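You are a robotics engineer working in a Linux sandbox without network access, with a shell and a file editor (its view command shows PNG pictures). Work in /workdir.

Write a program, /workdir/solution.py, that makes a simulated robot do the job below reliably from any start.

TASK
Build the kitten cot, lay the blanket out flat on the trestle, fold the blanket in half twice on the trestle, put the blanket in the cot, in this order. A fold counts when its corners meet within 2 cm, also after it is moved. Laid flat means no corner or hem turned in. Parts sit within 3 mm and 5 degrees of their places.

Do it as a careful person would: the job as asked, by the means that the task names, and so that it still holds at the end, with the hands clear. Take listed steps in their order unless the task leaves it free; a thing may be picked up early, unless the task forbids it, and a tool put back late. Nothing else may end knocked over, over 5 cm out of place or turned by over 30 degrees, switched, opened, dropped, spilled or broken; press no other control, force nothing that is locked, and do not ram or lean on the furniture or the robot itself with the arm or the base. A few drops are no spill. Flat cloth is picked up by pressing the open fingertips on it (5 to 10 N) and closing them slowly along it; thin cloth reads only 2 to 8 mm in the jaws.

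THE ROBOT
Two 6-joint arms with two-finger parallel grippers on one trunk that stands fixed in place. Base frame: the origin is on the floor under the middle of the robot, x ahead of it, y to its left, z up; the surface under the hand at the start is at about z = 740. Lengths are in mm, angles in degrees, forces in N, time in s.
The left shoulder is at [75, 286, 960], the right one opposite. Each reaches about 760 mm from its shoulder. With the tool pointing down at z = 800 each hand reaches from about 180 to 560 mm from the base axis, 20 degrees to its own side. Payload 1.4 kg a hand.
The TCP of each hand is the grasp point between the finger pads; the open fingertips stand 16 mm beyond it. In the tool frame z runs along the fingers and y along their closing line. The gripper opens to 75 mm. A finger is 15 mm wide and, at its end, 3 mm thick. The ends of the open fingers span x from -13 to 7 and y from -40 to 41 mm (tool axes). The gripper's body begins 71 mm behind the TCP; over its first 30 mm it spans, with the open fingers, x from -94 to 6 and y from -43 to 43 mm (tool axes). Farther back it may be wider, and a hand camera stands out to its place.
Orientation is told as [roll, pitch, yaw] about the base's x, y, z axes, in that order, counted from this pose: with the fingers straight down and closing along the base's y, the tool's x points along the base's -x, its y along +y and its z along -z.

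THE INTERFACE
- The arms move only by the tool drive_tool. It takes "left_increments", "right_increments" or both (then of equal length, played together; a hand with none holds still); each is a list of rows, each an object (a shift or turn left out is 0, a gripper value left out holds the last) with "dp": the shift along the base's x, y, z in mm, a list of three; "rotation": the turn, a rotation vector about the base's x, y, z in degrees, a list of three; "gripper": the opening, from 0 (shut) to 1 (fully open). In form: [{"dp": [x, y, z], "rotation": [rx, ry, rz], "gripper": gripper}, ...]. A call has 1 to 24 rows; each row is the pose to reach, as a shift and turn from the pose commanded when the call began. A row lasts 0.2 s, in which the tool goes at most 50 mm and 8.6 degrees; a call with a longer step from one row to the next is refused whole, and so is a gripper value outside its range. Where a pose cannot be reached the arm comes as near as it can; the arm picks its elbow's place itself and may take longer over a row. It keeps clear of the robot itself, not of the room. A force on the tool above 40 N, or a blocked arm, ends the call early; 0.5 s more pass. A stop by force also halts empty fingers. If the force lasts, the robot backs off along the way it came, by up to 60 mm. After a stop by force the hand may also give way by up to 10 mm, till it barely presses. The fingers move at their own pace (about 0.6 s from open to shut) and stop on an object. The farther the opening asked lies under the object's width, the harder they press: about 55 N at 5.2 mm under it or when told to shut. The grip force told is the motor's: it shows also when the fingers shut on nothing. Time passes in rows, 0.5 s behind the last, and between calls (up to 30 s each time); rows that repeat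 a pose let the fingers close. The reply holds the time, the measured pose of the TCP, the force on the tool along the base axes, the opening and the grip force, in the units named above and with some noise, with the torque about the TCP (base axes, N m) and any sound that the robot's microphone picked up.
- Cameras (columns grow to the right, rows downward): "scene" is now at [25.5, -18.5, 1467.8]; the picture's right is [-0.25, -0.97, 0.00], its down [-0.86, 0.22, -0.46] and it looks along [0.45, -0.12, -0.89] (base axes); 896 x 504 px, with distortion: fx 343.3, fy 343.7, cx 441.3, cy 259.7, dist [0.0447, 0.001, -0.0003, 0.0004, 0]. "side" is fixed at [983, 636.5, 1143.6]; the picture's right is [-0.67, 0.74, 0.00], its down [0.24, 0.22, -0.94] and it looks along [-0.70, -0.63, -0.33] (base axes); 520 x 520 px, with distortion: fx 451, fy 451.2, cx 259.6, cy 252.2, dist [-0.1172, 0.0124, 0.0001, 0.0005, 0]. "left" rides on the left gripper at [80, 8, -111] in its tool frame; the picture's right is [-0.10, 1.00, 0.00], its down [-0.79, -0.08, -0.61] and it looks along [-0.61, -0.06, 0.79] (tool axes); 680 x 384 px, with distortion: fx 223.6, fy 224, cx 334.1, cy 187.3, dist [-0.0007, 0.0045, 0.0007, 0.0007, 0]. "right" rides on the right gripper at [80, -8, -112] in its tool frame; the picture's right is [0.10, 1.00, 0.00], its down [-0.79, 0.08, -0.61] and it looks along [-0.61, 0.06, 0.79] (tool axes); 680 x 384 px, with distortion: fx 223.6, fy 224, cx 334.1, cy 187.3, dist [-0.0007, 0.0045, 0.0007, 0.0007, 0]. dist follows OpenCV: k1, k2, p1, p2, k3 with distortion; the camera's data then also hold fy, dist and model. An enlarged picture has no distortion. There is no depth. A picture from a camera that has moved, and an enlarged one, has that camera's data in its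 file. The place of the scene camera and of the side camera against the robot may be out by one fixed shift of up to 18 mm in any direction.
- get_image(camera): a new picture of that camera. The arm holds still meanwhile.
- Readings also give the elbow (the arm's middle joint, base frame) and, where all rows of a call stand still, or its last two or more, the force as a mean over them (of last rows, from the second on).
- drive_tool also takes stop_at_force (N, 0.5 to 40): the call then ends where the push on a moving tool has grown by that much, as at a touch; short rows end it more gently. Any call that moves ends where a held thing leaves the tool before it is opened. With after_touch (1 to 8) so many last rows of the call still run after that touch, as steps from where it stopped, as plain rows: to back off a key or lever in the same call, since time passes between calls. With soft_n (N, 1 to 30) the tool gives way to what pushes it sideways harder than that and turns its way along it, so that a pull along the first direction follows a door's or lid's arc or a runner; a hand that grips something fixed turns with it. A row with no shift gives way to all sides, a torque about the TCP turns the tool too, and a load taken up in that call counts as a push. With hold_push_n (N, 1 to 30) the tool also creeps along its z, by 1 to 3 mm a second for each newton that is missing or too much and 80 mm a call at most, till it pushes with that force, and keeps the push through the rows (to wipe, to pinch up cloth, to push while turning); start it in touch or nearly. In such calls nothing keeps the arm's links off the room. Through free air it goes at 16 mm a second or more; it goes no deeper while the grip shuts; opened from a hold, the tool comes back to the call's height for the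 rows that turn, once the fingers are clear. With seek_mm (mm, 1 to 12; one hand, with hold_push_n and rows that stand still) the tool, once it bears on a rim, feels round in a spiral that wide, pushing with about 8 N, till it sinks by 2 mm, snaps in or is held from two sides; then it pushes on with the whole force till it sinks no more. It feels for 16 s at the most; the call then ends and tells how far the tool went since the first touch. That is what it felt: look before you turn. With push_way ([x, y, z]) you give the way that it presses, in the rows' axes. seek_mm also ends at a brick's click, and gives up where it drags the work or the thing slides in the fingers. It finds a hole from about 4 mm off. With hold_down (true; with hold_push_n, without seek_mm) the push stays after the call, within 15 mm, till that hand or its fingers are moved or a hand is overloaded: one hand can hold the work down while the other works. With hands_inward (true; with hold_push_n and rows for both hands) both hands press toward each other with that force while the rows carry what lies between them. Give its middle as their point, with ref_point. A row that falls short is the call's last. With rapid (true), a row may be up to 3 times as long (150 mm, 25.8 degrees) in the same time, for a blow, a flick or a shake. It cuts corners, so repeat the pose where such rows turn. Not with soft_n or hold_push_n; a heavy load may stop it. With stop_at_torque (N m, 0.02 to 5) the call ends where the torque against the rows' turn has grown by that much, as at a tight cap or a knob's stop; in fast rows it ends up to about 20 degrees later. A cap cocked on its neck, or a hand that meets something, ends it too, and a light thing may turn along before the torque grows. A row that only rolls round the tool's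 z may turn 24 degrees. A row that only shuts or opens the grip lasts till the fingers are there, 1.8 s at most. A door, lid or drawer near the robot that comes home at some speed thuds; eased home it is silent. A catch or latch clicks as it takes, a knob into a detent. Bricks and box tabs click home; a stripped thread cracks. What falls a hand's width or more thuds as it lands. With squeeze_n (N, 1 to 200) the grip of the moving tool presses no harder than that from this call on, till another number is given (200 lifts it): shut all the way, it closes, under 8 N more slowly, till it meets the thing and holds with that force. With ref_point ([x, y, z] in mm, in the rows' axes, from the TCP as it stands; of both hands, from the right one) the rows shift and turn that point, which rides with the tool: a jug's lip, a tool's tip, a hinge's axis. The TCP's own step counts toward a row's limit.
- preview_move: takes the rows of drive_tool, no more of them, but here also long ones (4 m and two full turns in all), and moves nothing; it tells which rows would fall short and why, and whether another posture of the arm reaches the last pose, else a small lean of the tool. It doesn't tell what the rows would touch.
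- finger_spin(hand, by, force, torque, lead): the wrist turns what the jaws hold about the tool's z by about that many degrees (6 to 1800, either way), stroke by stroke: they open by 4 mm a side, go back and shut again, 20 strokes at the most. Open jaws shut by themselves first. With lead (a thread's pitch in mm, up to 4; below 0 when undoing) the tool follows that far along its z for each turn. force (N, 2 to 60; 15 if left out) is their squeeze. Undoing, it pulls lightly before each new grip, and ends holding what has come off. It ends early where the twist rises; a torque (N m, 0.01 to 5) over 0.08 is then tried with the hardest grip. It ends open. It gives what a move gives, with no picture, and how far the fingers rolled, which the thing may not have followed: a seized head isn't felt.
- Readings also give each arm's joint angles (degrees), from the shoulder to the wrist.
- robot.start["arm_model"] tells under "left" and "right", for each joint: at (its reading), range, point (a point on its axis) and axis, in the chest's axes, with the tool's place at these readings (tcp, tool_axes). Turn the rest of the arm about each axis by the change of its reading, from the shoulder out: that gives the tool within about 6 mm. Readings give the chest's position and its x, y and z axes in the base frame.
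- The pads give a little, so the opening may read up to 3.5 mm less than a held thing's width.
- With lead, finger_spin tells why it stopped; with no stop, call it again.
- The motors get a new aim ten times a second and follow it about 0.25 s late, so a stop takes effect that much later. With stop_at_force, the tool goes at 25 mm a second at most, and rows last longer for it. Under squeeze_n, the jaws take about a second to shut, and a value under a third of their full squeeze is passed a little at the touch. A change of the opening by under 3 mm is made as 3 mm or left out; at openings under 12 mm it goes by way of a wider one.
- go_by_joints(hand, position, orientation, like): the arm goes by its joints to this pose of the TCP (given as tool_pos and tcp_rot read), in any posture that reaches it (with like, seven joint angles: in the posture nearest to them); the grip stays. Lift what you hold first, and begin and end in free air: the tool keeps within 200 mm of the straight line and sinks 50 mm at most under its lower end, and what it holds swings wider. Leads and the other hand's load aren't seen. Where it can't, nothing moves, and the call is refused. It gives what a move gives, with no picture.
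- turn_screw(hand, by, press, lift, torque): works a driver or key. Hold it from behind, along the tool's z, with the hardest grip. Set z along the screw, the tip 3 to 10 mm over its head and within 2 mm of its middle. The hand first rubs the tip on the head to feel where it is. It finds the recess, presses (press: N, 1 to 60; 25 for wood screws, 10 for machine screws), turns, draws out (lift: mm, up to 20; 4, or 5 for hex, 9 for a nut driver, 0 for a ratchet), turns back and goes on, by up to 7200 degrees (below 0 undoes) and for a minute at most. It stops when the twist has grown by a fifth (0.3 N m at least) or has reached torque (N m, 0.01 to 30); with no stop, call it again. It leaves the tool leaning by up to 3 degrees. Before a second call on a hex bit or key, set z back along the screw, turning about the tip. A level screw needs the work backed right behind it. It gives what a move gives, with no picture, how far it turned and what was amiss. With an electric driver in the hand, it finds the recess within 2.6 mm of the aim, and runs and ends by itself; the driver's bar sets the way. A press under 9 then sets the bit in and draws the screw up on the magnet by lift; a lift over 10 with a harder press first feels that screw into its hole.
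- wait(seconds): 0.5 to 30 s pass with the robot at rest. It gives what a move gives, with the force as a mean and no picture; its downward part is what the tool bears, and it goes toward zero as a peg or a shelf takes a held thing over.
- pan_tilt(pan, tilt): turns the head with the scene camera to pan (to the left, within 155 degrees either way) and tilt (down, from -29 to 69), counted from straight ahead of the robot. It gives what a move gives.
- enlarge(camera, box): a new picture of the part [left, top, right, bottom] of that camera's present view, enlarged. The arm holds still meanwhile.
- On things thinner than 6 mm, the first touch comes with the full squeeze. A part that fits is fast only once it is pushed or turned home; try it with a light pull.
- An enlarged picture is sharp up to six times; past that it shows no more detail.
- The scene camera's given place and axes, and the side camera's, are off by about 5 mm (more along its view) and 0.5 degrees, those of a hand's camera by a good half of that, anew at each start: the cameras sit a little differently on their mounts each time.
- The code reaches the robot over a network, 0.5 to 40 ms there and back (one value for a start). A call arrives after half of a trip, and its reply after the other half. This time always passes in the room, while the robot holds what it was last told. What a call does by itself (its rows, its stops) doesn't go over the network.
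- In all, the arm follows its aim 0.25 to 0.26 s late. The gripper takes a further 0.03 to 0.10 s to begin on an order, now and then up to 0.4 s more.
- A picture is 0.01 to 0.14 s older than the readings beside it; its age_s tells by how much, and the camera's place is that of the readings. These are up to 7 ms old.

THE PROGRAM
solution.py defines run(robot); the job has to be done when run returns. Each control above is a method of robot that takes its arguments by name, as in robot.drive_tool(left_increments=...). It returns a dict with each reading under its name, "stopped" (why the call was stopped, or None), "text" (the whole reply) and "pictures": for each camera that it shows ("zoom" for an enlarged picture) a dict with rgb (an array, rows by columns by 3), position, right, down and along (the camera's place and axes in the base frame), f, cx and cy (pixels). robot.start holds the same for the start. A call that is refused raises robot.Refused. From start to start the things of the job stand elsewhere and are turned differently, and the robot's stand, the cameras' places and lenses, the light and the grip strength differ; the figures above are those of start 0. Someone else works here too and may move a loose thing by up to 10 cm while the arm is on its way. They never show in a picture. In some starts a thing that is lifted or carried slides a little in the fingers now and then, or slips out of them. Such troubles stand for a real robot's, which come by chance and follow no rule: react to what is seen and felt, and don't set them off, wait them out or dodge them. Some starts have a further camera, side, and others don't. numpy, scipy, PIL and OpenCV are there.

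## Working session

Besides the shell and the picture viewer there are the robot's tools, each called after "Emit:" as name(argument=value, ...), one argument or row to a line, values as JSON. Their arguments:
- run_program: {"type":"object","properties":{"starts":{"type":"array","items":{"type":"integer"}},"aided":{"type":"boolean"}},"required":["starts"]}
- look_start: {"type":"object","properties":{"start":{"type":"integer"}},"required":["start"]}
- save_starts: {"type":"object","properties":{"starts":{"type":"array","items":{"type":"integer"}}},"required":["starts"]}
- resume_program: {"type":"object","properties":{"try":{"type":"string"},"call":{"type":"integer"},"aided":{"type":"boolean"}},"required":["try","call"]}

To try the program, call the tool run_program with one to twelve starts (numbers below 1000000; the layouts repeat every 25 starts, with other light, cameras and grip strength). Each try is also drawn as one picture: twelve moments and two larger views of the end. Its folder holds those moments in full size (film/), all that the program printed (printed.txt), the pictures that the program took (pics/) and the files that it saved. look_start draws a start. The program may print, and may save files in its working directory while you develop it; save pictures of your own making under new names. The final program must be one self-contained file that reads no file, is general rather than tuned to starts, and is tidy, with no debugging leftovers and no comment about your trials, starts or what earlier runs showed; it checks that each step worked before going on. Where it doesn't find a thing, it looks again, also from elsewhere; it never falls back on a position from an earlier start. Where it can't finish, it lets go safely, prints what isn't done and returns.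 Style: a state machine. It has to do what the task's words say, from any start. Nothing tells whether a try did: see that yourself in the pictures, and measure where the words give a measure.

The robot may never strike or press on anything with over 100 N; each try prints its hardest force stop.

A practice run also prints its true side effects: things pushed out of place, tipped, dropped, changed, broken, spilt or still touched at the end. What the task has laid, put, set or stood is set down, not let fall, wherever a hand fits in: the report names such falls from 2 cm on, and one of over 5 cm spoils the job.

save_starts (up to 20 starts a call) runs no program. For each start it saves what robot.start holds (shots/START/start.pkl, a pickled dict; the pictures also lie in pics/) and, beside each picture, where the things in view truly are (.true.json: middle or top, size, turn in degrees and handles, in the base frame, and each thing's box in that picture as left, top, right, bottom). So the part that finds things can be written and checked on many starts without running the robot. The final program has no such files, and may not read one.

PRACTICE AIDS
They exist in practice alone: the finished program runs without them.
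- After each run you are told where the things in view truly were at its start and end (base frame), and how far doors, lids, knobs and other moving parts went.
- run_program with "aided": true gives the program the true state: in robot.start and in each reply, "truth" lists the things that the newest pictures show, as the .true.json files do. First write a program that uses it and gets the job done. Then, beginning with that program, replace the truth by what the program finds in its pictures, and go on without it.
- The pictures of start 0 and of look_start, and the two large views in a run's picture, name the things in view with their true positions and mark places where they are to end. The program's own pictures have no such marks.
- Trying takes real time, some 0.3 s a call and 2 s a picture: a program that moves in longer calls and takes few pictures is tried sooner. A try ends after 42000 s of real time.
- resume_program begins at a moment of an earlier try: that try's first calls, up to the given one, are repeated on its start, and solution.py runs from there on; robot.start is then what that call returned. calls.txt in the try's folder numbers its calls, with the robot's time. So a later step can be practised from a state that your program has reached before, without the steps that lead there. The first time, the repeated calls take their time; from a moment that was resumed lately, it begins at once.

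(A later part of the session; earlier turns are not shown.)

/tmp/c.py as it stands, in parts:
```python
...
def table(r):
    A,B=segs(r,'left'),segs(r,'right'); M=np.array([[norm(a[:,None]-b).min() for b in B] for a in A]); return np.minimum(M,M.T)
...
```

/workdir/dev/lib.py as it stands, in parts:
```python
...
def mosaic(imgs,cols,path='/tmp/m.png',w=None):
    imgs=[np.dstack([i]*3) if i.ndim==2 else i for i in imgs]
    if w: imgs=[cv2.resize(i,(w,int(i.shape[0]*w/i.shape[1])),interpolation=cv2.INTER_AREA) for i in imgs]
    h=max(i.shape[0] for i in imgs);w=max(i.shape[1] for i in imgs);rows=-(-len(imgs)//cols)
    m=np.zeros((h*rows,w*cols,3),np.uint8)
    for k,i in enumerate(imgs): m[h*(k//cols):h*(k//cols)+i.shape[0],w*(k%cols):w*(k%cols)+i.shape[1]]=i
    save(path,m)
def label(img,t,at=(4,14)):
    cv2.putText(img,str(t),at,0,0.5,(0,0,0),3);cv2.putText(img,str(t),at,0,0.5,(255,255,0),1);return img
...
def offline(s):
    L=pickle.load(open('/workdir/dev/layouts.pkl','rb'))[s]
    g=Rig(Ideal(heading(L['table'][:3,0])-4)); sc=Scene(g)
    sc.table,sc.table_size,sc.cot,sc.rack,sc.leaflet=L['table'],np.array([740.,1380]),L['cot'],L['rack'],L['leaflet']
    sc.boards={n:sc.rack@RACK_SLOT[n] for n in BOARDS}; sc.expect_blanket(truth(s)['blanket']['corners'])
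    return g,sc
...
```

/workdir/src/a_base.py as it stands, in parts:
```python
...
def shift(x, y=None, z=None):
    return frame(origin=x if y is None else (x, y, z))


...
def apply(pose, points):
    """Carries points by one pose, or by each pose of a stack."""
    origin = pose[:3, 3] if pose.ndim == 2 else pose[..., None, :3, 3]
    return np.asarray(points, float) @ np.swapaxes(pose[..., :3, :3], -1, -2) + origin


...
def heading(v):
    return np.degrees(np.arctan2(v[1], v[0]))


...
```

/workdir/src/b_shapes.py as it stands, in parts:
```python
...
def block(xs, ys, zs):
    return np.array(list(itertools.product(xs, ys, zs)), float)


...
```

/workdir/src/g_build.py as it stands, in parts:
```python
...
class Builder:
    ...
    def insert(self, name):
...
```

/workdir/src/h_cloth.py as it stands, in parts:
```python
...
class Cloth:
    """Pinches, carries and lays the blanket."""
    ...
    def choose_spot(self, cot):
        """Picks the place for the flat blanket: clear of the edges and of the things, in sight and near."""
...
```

```bash
cd /workdir && cat dev/lib.py dev/exp.py solution.py; cat dev/cl.sh dev/l1.sh dev/sc.sh; cat dev/pics.py
```

```text
import glob,json,os,sys,pickle,time
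for _f in sorted(glob.glob('/workdir/src/*.py')):
    exec(compile(open(_f).read(),_f,'exec'))
from PIL import Image
np.set_printoptions(precision=1,suppress=True,linewidth=170)
def load(path):
    d=json.load(open(path[:-4]+'.json')); d['rgb']=np.array(Image.open(path).convert('RGB'))
    p=Picture(d); p.path=path; return p
def save(path,img): Image.fromarray(np.asarray(img).astype(np.uint8)).save(path)
def mosaic(imgs,cols,path='/tmp/m.png',w=None):
    imgs=[np.dstack([i]*3) if i.ndim==2 else i for i in imgs]
    if w: imgs=[cv2.resize(i,(w,int(i.shape[0]*w/i.shape[1])),interpolation=cv2.INTER_AREA) for i in imgs]
    h=max(i.shape[0] for i in imgs);w=max(i.shape[1] for i in imgs);rows=-(-len(imgs)//cols)
    m=np.zeros((h*rows,w*cols,3),np.uint8)
    for k,i in enumerate(imgs): m[h*(k//cols):h*(k//cols)+i.shape[0],w*(k%cols):w*(k%cols)+i.shape[1]]=i
    save(path,m)
def label(img,t,at=(4,14)):
    cv2.putText(img,str(t),at,0,0.5,(0,0,0),3);cv2.putText(img,str(t),at,0,0.5,(255,255,0),1);return img
def truth(s):
    d={}
    for s2 in (s%25,s%25+25):
        for f in glob.glob(f'/workdir/shots/{s2}/pics/*.true.json'):
            for o in json.load(open(f))['things']: d[o['name']]=o
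    return d
import re
def start_no(): return int(re.search(r'start(\d+)',os.getcwd()).group(1))
def log(*a):
    with open('log.txt','a') as f: print(*a,file=f)
class Spy:
    """dev wrapper: logs every call and keeps truth"""
    def __init__(s,robot):
        s._r=robot; s.start=robot.start; s.Refused=robot.Refused; s.T={o['name']:o for o in robot.start.get('truth',[])}; s.n=0; s.t0=time.time()
        s.f=open('calls.pkl','wb'); SPY[0]=s; s.t=0; pickle.dump(robot.start,open('start.pkl','wb')); open('src.txt','w').write(''.join(open(f).read() for f in sorted(glob.glob('/workdir/src/*.py'))))
    def __getattr__(s,name):
        def call(**k):
            r=getattr(s._r,name)(**k); s.n+=1; s.t=r.get('t',s.t)
            s.T.update({o['name']:o for o in r.get('truth',[])})
            pickle.dump((s.n,name,k,{a:b for a,b in r.items() if a!='pictures'},time.time()-s.t0),s.f); s.f.flush()
            extra=[l for l in r['text'].split('\n') if not re.match(r'(t:|left_|right_|chest|head pan|taken|\S+ joints allow|[\d.]+ times)',l)]
            if extra or r['stopped']: log('   #',s.n,name,r.get('t'),extra)
            return r
        return call
def box(c,size,yaw=0):
    return np.array([np.array(c)+turn(EZ,yaw)@(np.array(s)*size/2) for s in itertools.product((-1,1),repeat=3)])
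def calls(d):
    out=[];f=open(d+'/calls.pkl','rb')
    try:
        while True: out.append(pickle.load(f))
    except Exception: return out
def pic(d):
    p=Picture.__new__(Picture); p.__dict__=dict(d); p.rgb=p.rgb.astype(np.float32); return p
def draw(p,parts,pose,img=None,col=(255,255,0),covers=()):
    img=u8(p) if img is None else img
    for u in outline(p,parts,pose,covers)[1]: cv2.circle(img,tuple((u*16).astype(int)),12,col,-1,cv2.LINE_AA,4)
    return img

def u8(p): return np.clip(p.rgb,0,255).astype(np.uint8)
SPY=[None]; _k=[0]
def fmt(x):
    if isinstance(x,(float,np.floating)): return f'{x:.2f}'
    return str(x)
def trace(*a,show=None,img=None,outline=None,hands=(),board=None,pose=None,keep=None,quiet=False,grips=None):
    s=SPY[0]
    if quiet: return
    if s is None: print(*map(fmt,a)); return
    tag=''
    if keep is not None and KEEP[0]:
        pk=lambda p: {**p.__dict__,'rgb':u8(p)}
        pickle.dump(([pk(p) for p in keep[0]],*keep[1:],dict(s.T)),open(f'k{s.n:03d}.pkl','wb'))
    if board and s.T:
        if pose is None: s.get_image(camera='scene')
        if board in s.T:
            o=s.T[board]; c=s.T['kitten cot'] if 'kitten cot' in s.T else s.T['cot']; C=frame(turn(EZ,c['yaw']),at_height(c.get('centre',c.get('top')),740)); mid=(0,0,o['size'][2]/2)
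            t=apply(inverse(C),o['centre'])
            if pose is None: a+=('TRUE',t-apply(SEATS[board],mid),wrap(o['yaw']-c['yaw']),o['tilt'])
            else: a+=('ERR',apply(pose,mid)-t,wrap(heading(pose[:3,0])-o['yaw']+c['yaw']))
    if outline is not None:
        img=show_outline(outline,s.T); pickle.dump((s.n,outline.points,s.T.get('blanket')),open(f'o{s.n:03d}.pkl','wb'))
    if grips:
        rig,nips=grips; ims=[cv2.resize(np.asarray(s.enlarge(camera=h,box=[250,130,430,270])['pictures']['zoom']['rgb']).astype(np.uint8),(360,280)) for h in nips]; img=np.concatenate(ims,1)
        if 'blanket' in s.T:
            C=np.array(s.T['blanket']['own_corners'])
            for h,n in nips.items():
                d=C-tip(rig.pose(h)); d=d[np.argsort(norm(d))]; d=d[norm(d)<max(norm(d[0])+1,70)]; a+=('CORNER',(d@turn(EZ,n.closing+180*(n.back<0))).astype(int).tolist())
    if hands and VERBOSE[0]:
        ims=[np.asarray(s.get_image(camera=h)['pictures'][h]['rgb']).astype(np.uint8) for h in hands if h in s.start['pictures']]
        ims=[cv2.resize(i[120:384,190:490],(575,506),interpolation=cv2.INTER_CUBIC) if i.shape[0]==384 else cv2.resize(i,(506,506)) if i.shape[0]==520 else cv2.resize(i[:,150:750],(600,506)) for i in ims]
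        img=np.concatenate(ims,1)
    if (outline is not None or hands) and 'blanket' in s.T: a=a+('TRUE',np.array(s.T['blanket']['own_corners']).astype(int).tolist(),s.T['blanket'].get('lies_open'))
    if show is not None or img is not None:
        _k[0]+=1; tag=f'd{_k[0]:03d}_{a[0]}.jpg'.replace(' ','_'); Image.fromarray(draw(*show) if img is None else img).save(tag,quality=88)
    log(f'[{s.n} t={s.t} r={time.time()-s.t0:.0f}]',*map(fmt,a),tag)
def show_outline(o,T=None,marks=()):
    p=o.picture; im=u8(p)
    for u in p.pixels(o.points[::2]): cv2.circle(im,tuple((u*16).astype(int)),10,(255,255,0),-1,cv2.LINE_AA,4)
    for t in o.tips():
        u=p.pixels(t.point); cv2.circle(im,tuple(u.astype(int)),5,(0,255,255),1); label(im,f'{t.score:.2f}',tuple(p.pixels(t.point-22*toward(t.inward)).astype(int)-(14,-4)))
    if T is not None and 'blanket' in T:
        for i,c in enumerate(T['blanket']['own_corners']):
            u=p.pixels(c).astype(int); cv2.drawMarker(im,tuple(u),(255,255,255),cv2.MARKER_CROSS,12,1); cv2.putText(im,str(i),tuple(u+(5,-5)),0,0.7,(255,255,255),2)
    for m in marks: cv2.drawMarker(im,tuple(p.pixels(m).astype(int)),(0,0,255),cv2.MARKER_TILTED_CROSS,10,2)
    return im

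VERBOSE=[True]; KEEP=[False]
import traceback
def guard(f):
    def run(robot):
        try: f(Spy(robot))
        except Exception as e:
            tb=traceback.extract_tb(e.__traceback__); log('EXC',repr(e)[:300],[(t.name,t.lineno) for t in tb[1:]])
    return run
class Ideal:
    """offline robot: goes exactly where told"""
    class Refused(Exception): pass
    def __init__(s,pan=-4):
        s.P={h:rest_pose(h,2) for h in HANDS}; s.G={h:75. for h in HANDS}; s.t=0; s.rows=[]
        a=turn(EZ,pan)@turn(EY,55)
        s.start=s.r(); s.start['pictures']={'scene':dict(rgb=np.zeros((504,896,3)),position=[27,-3,1468],right=-a[:,1],down=-a[:,2],along=a[:,0],f=343,cx=448,cy=252)}
        for h in HANDS:
            R=s.P[h][:3,:3]; sd=SIDE[h]; s.start['pictures'][h]=dict(rgb=np.zeros((384,680,3)),position=apply(s.P[h],(80,8*sd,-111)),right=R@[-.1*sd,1,0],down=R@[-.79,-.08*sd,-.61],along=R@[-.61,-.06*sd,.79],f=224,cx=340,cy=192)
    def r(s):
        d={'stopped':None,'t':s.t,'text':''}
        for h in HANDS:
            d[h+'_tool_pos']=s.P[h][:3,3].copy(); d[h+'_tcp_rot']=Rotation.from_matrix(s.P[h][:3,:3]@DOWN).as_euler('xyz',True); d[h+'_finger_gap']=max(s.G[h],8); d[h+'_contact_force']=[0,0,0]
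        return d
    def drive_tool(s,**k):
        for h in HANDS:
            if h+'_increments' in k:
                rows=k[h+'_increments']; P=s.P[h]; n=len(rows)
                for row in rows:
                    s.P[h]=frame(turn(row.get('rotation',[0,0,0]))@P[:3,:3],P[:3,3]+row['dp']); s.G[h]=row.get('gripper',s.G[h]/75)*75; s.rows.append((h,s.P[h]))
        s.t+=0.2*n+0.5
        return s.r()
def offline(s):
    L=pickle.load(open('/workdir/dev/layouts.pkl','rb'))[s]
    g=Rig(Ideal(heading(L['table'][:3,0])-4)); sc=Scene(g)
    sc.table,sc.table_size,sc.cot,sc.rack,sc.leaflet=L['table'],np.array([740.,1380]),L['cot'],L['rack'],L['leaflet']
    sc.boards={n:sc.rack@RACK_SLOT[n] for n in BOARDS}; sc.expect_blanket(truth(s)['blanket']['corners'])
    return g,sc
def sub(f,a,b):
    f='/workdir/src/'+[x for x in os.listdir('/workdir/src') if x.startswith(f)][0]; s=open(f).read(); assert s.count(a)==1,(f,s.count(a),a); open(f,'w').write(s.replace(a,b))
def prepared(robot):
    """dev: survey, cached per start number"""
    g=Rig(robot); sc=Scene(g); f=f'/workdir/dev/cache/{start_no()}.pkl'
    if os.path.exists(f):
        d=pickle.load(open(f,'rb')); sc.__dict__.update(d['scene']); g.gains,g.correction=d['gains'],d['correction']
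        for h in HANDS: g.calibration[h]=Calibration(h,d['cal'][h]); g.goal[h]=g.pose(h)
        g.reading=robot.pan_tilt(pan=d['pan'],tilt=55); sc.rest(which=2); g.look()
    else:
        sc.survey(); pan=[c[2]['pan'] for c in calls('.') if c[1]=='pan_tilt'][-1]
        pickle.dump(dict(scene={k:v for k,v in sc.__dict__.items() if k!='rig'},gains=g.gains,correction=g.correction,cal={h:g.calibration[h].values for h in HANDS},pan=pan),open(f,'wb'))
    return g,sc
def cut(f,a,b,new):
    f='/workdir/src/'+[x for x in os.listdir('/workdir/src') if x.startswith(f)][0]; s=open(f).read(); i=s.index(a); j=s.index(b,i) if b else len(s); open(f,'w').write(s[:i]+new+s[j:])

class Replay:
    """feeds a recorded try back to the program"""
    class Refused(Exception): pass
    def __init__(s,d,start):
        s.C=calls(d); s.files=sorted(f for f in glob.glob(d+'/pics/*.png') if not os.path.basename(f).startswith('000')); s.n=0; s.T={}
        s.files.sort(key=lambda f:int(os.path.basename(f).split('_')[0]))
        f=d+'/start.pkl'
        s.start=pickle.load(open(f if os.path.exists(f) else f'/workdir/shots/{start}/start.pkl','rb'))
    def __getattr__(s,name):
        def call(**k):
            if s.n>=len(s.C): raise EOFError
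            c=s.C[s.n]; s.n+=1; assert c[1]==name,(s.n,c[1],name)
            r=dict(c[3]); s.T.update({o['name']:o for o in r.get('truth',[])})
            if name in ('enlarge','get_image'):
                f=s.files.pop(0); d=json.load(open(f[:-4]+'.json')); d['rgb']=np.array(Image.open(f).convert('RGB'))
                r['pictures']={'zoom' if name=='enlarge' else k['camera']:d}
            return r
        return call
def checkpoint(g,*objs):
    r=g.robot; g.robot=None; rd=g.reading; g.reading={a:b for a,b in rd.items() if a!='pictures'}
    pickle.dump((g,)+objs,open(f'cp{r.n}.pkl','wb')); g.robot=r; log('checkpoint',r.n)
def restore(robot,path):
    o=pickle.load(open(path,'rb')); o[0].robot=robot; robot.start['pictures']={'scene':0,'left':0,'right':0,**pickle.load(open(os.path.dirname(path)+'/start.pkl','rb'))['pictures']}; return o

def why(e): log('TROUBLE',str(e)[:150],[(t.name,t.lineno) for t in traceback.extract_tb(e.__traceback__)[1:]])

VARY={}; _rng=np.random.default_rng(os.getpid())
def vary():
    for k,v in VARY.items(): P[k]=v[_rng.integers(len(v))]
def film(c,hand='right'):
    t=tip(c.rig.pose(hand)); m=(t+at_height(SPY[0].T['blanket']['centre'] if t[2]>1100 and t[1]>-250 else c.scene.cot[:3,3],770))/2
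    p=c.rig.close_up(m+block((-190,190),(-190,190),[0]),0); return cv2.resize(u8(p),(p.size[0]*270//p.size[1],270),interpolation=cv2.INTER_AREA)
from lib import *
def resumed(robot,run,call):
    return restore(robot,f'/workdir/runs/{run}_start{start_no()}/cp{call}.pkl')
def pop():
    L=open('/workdir/dev/queue.txt').read().strip().split('\n'); open('/workdir/dev/queue.txt','w').write('\n'.join(L[1:])); log('BEGIN',time.ctime(),L[0]); return L[0]
def true_corners(): return np.array(SPY[0].T['blanket']['own_corners'],float)
def state(c,tag):
    """offsets from the bottom corner: along the long side outward, across outward, height"""
    o=c.look(); C=true_corners(); way=c.way() if tag!='COT' else heading(c.scene.cot[:3,0]); R=rectangle(o,way); sides=norm(np.roll(R,-1,0)-R).astype(int)
    u=unit(R[1]+R[0]-R[2]-R[3]); A=np.array([u,np.cross(EZ,u),EZ]).T; rel=lambda i,j:((C[c.ids[i]]-at_height(C[c.ids[j]],740))@A).round().astype(int).tolist()
    if tag=='FLAT': c.ids=[int(np.argmin(norm(C-r))) for r in R]; log('FOLD0',sides,[int(norm((C[i]-r)[:2])) for i,r in zip(c.ids,R)]); return R
    if tag=='1': log('FOLD1',sides,'A',rel(3,2),'B',rel(0,1))
    else: log('FOLD'+tag,sides,rel(0,1),rel(3,1),rel(2,1),'max',int(max(norm((a-b)[:2]) for a in C for b in C)))
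    ps=[c.rig.close_up(R[k]+block((-75,45),(-60,60),[10])+(0,15*s,0),0) for k,s in ((1,1),(2,-1))[:1+(tag=='1')]] if tag!='COT' else [c.rig.close_up(C.mean(0)+block((-60,60),(-60,60),[0]),0)]
    pickle.dump((tag,[{**p.__dict__,'rgb':u8(p)} for p in [o.picture]+ps],R,C[c.ids]),open(f'z{SPY[0].n:03d}.pkl','wb')); trace('zoom',img=np.concatenate([u8(p) for p in ps],1))
    return R
def peek(c,at,hand='right',r=55):
    s=SPY[0]; ims=[]
    side=pickle.load(open(f'/workdir/shots/{start_no()}/start.pkl','rb'))['pictures'].get('side')
    if side:
        p=Picture(side); u=p.pixels(at+25*EZ); k=r*1.5*p.focal[0]/norm(p.eye-at)
        ims.append(cv2.resize(np.asarray(s.enlarge(camera='side',box=[int(v) for v in np.r_[u-k,u+k]])['pictures']['zoom']['rgb']).astype(np.uint8),(360,360),interpolation=cv2.INTER_AREA))
    ims.append(cv2.resize(np.asarray(s.enlarge(camera=hand,box=[250,130,430,270])['pictures']['zoom']['rgb']).astype(np.uint8),(360,280)))
    return np.concatenate(ims,0)
def scoop(c,stack,inward,nod=30,out=16,opening=66,stroke=10,press=8,hand='right',see=True,care=(1,0.7,4),slide=0):
    rig=c.rig; point=at_height(stack,740)-out*toward(inward); ims=[]
    st=[Station(point+85*EZ,inward,nod,(0.4,0.2,0.4),FREE,opening,6,-opening/2),Station(point+2*EZ,inward,nod,care,pinching(nod),opening,2,-opening/2,0)]
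    paths,flips=c.plan({hand:st}); down=paths[hand][1]; outer=apply(inverse(down),point+2*EZ)
    way=unit(at_height(tip(down)-point,0))
    def rep(t):
        if see: ims.append(peek(c,stack,hand))
        Pp=rig.pose(hand); o=apply(Pp,TIP+(outer-TIP)*rig.gap(hand)/opening); A=turn(EZ,heading(way))
        log(t,'gap',rig.gap(hand),'outer',((o-point)@A).round(),'nod',round(np.degrees(np.arcsin(-np.sign(outer[1])*Pp[2,1]))),'C',((true_corners()[c.ids][[1,0,3,2]]-o)@A).astype(int).tolist())
    rig.travel({hand:paths[hand][0]},c.scene.boxes(),{hand:opening},more=True)
    rig.move({hand:shift(22*EZ)@down}); rig.move({hand:down},bias=rig.sag([hand]),more=True)
    free={hand:rig.bias[hand]}; log('way',heading(way)-inward,down[:3,2])
    rig.stay([hand],bias={hand:rig.lean(hand,-press*EZ)},rows=2); rep('pressed')
    shut=shift(point+2*EZ-tip(down)+(slide+stroke)*way)@down
    if slide: down=shift(slide*way)@down; rig.move({hand:down},rows=6); rep('slid')
    for a,b in ((0,.35),(.35,.6),(.6,1)) if see else ((0,1),):
        rig.move({hand:blend(down,shut,b)},{hand:(opening*(1-a),opening*(1-b))},rows=int(9*(b-a))); rep('closing')
    rig.move({hand:shift(45*EZ)@shut},bias=free,pace=0.5); see=True; rep('lifted')
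    trace('scoop',img=np.concatenate(ims,1)); c.flips.update(flips)
def stack_of(c):
    R=rectangle(c.look(),c.way()); return R[1],heading(unit(R[0]-R[1])+unit(R[2]-R[1]))
def cross(c,d,twist=-90,**k):
    s,i=stack_of(c); scoop(c,s+d*toward(i),i+twist,nod=0,out=37,opening=74,stroke=37,**k)
def edge(c,which,aside,out,nod=5,follow=0.5,**k):
    s,i=stack_of(c); scoop(c,s+aside*toward(i-45*which),i+45*which,nod=nod,out=out,opening=74,stroke=37*(1+follow),**k)
def tuck(robot,run='025',cp=37,**k):
    g,sc,b,c,home=resumed(robot,run,cp); Q.update(k); F=Folder(c); F.tuck_in(F.corners()); state(c,'COT')
def release(c,closing,steps,hand='right'):
    rig=c.rig; ims=[]; p0=at_height(tip(rig.goal[hand]),740); G=rig.goal[hand].copy(); A=turn(EZ,closing)
    for out,up,nod,gap in steps:
        R=turn(np.cross(toward(closing),EZ),nod)@G[:3,:3]
        rig.move({hand:frame(R,p0-out*toward(closing)+up*EZ-R@TIP)},{hand:(rig.opening[hand],gap)},pace=0.4,rows=4)
        if up<70: ims.append(peek(c,p0,hand,70))
        log('rel',(out,up,nod,gap),'tip',((tip(rig.pose(hand))-p0)@A).round(),'C',((true_corners()[c.ids][[1,0,3,2]]-p0)@A).astype(int).tolist())
    trace('scoop',img=np.concatenate(ims,1)); c.flips={}; state(c,'2')
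import sys; sys.path.insert(0,'/workdir/dev')
from exp import *
@guard
def run(robot):
    exec(pop(),{**globals(),'robot':robot}); log('END',time.ctime())
#!/bin/sh
# summary per start
for d in /workdir/runs/$1_*; do echo -n "${d##*start}: "; awk '/\] drag/{printf "D "} /\] fetch/{printf "| F%s ", substr($6,1,1)} /\] meeting/{printf "M "} /\] state/{printf "s"} /\] seat/{printf " seat %.1f/%.1f ", $5,$6} /\] blanket/{printf "b%d ", $5*100} /\] pinched/{printf "P "} /\] taut/{printf "T%d ", $6} /\] laid/{printf "LAY "} /^FLAT|^STATE|^FOLD/{printf "%s ", $0} /EXC|TROUBLE/{gsub(/the commanded pose is now the measured one|a move was stopped: |\(the readings.*stop\)|\x27/,""); gsub(/, /,","); printf "<%s> ", substr($0,1,170)} END{print ""}' $d/log.txt; done
#!/bin/sh
# usage: l1.sh run start [width]
grep -v "] hand \|calibration \|postures\|] cot \[\|] leaflet \[\|] rack \[" /workdir/runs/$1_start$2/log.txt | sed 's/np.float64//g; s/array//g; s/ d0*\([0-9]*\)_[a-z_0-9]*.jpg/ d\1/; s/, /,/g; s/  */ /g; s/\[ /[/g; s/ \]/]/g; s/^\[\([0-9]*\) t=\([0-9]*\)[0-9.]* r=[0-9]*\]/\1 \2s/' | cut -c1-${3:-200}
#!/bin/sh
cd /workdir; for r in $*; do dev/l1.sh $r '*' 330 | grep -v "s blanket\|^END\|scoop d"; done; python3 dev/cat.py scoop $*; python3 -c "
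from PIL import Image
i=Image.open('/tmp/m.png'); i.resize((i.width*3//5,i.height*3//5),Image.LANCZOS).save('/tmp/m.png')"
# usage: pics.py run starts kinds cols width [first last]
import sys; sys.path.insert(0,'/workdir/dev')
from lib import *
run,starts,kinds,cols,w=sys.argv[1:6]; fs=[]
for s in starts.split(','):
    f=sorted(x for k in kinds.split(',') for x in glob.glob(f'/workdir/runs/{run}_start{s}/d*_{k}.jpg'))
    fs+=f[slice(*[int(x) if x!='-' else None for x in sys.argv[6:8]])] if len(sys.argv)>6 else f
w=int(w); ims=[]
for f in fs:
    i=np.array(Image.open(f)); k=min(w/i.shape[1],w*.5625/i.shape[0]); ims.append(label(cv2.resize(i,None,fx=k,fy=k,interpolation=cv2.INTER_AREA),f.split('start')[1][:-4]))
mosaic(ims,int(cols))
```

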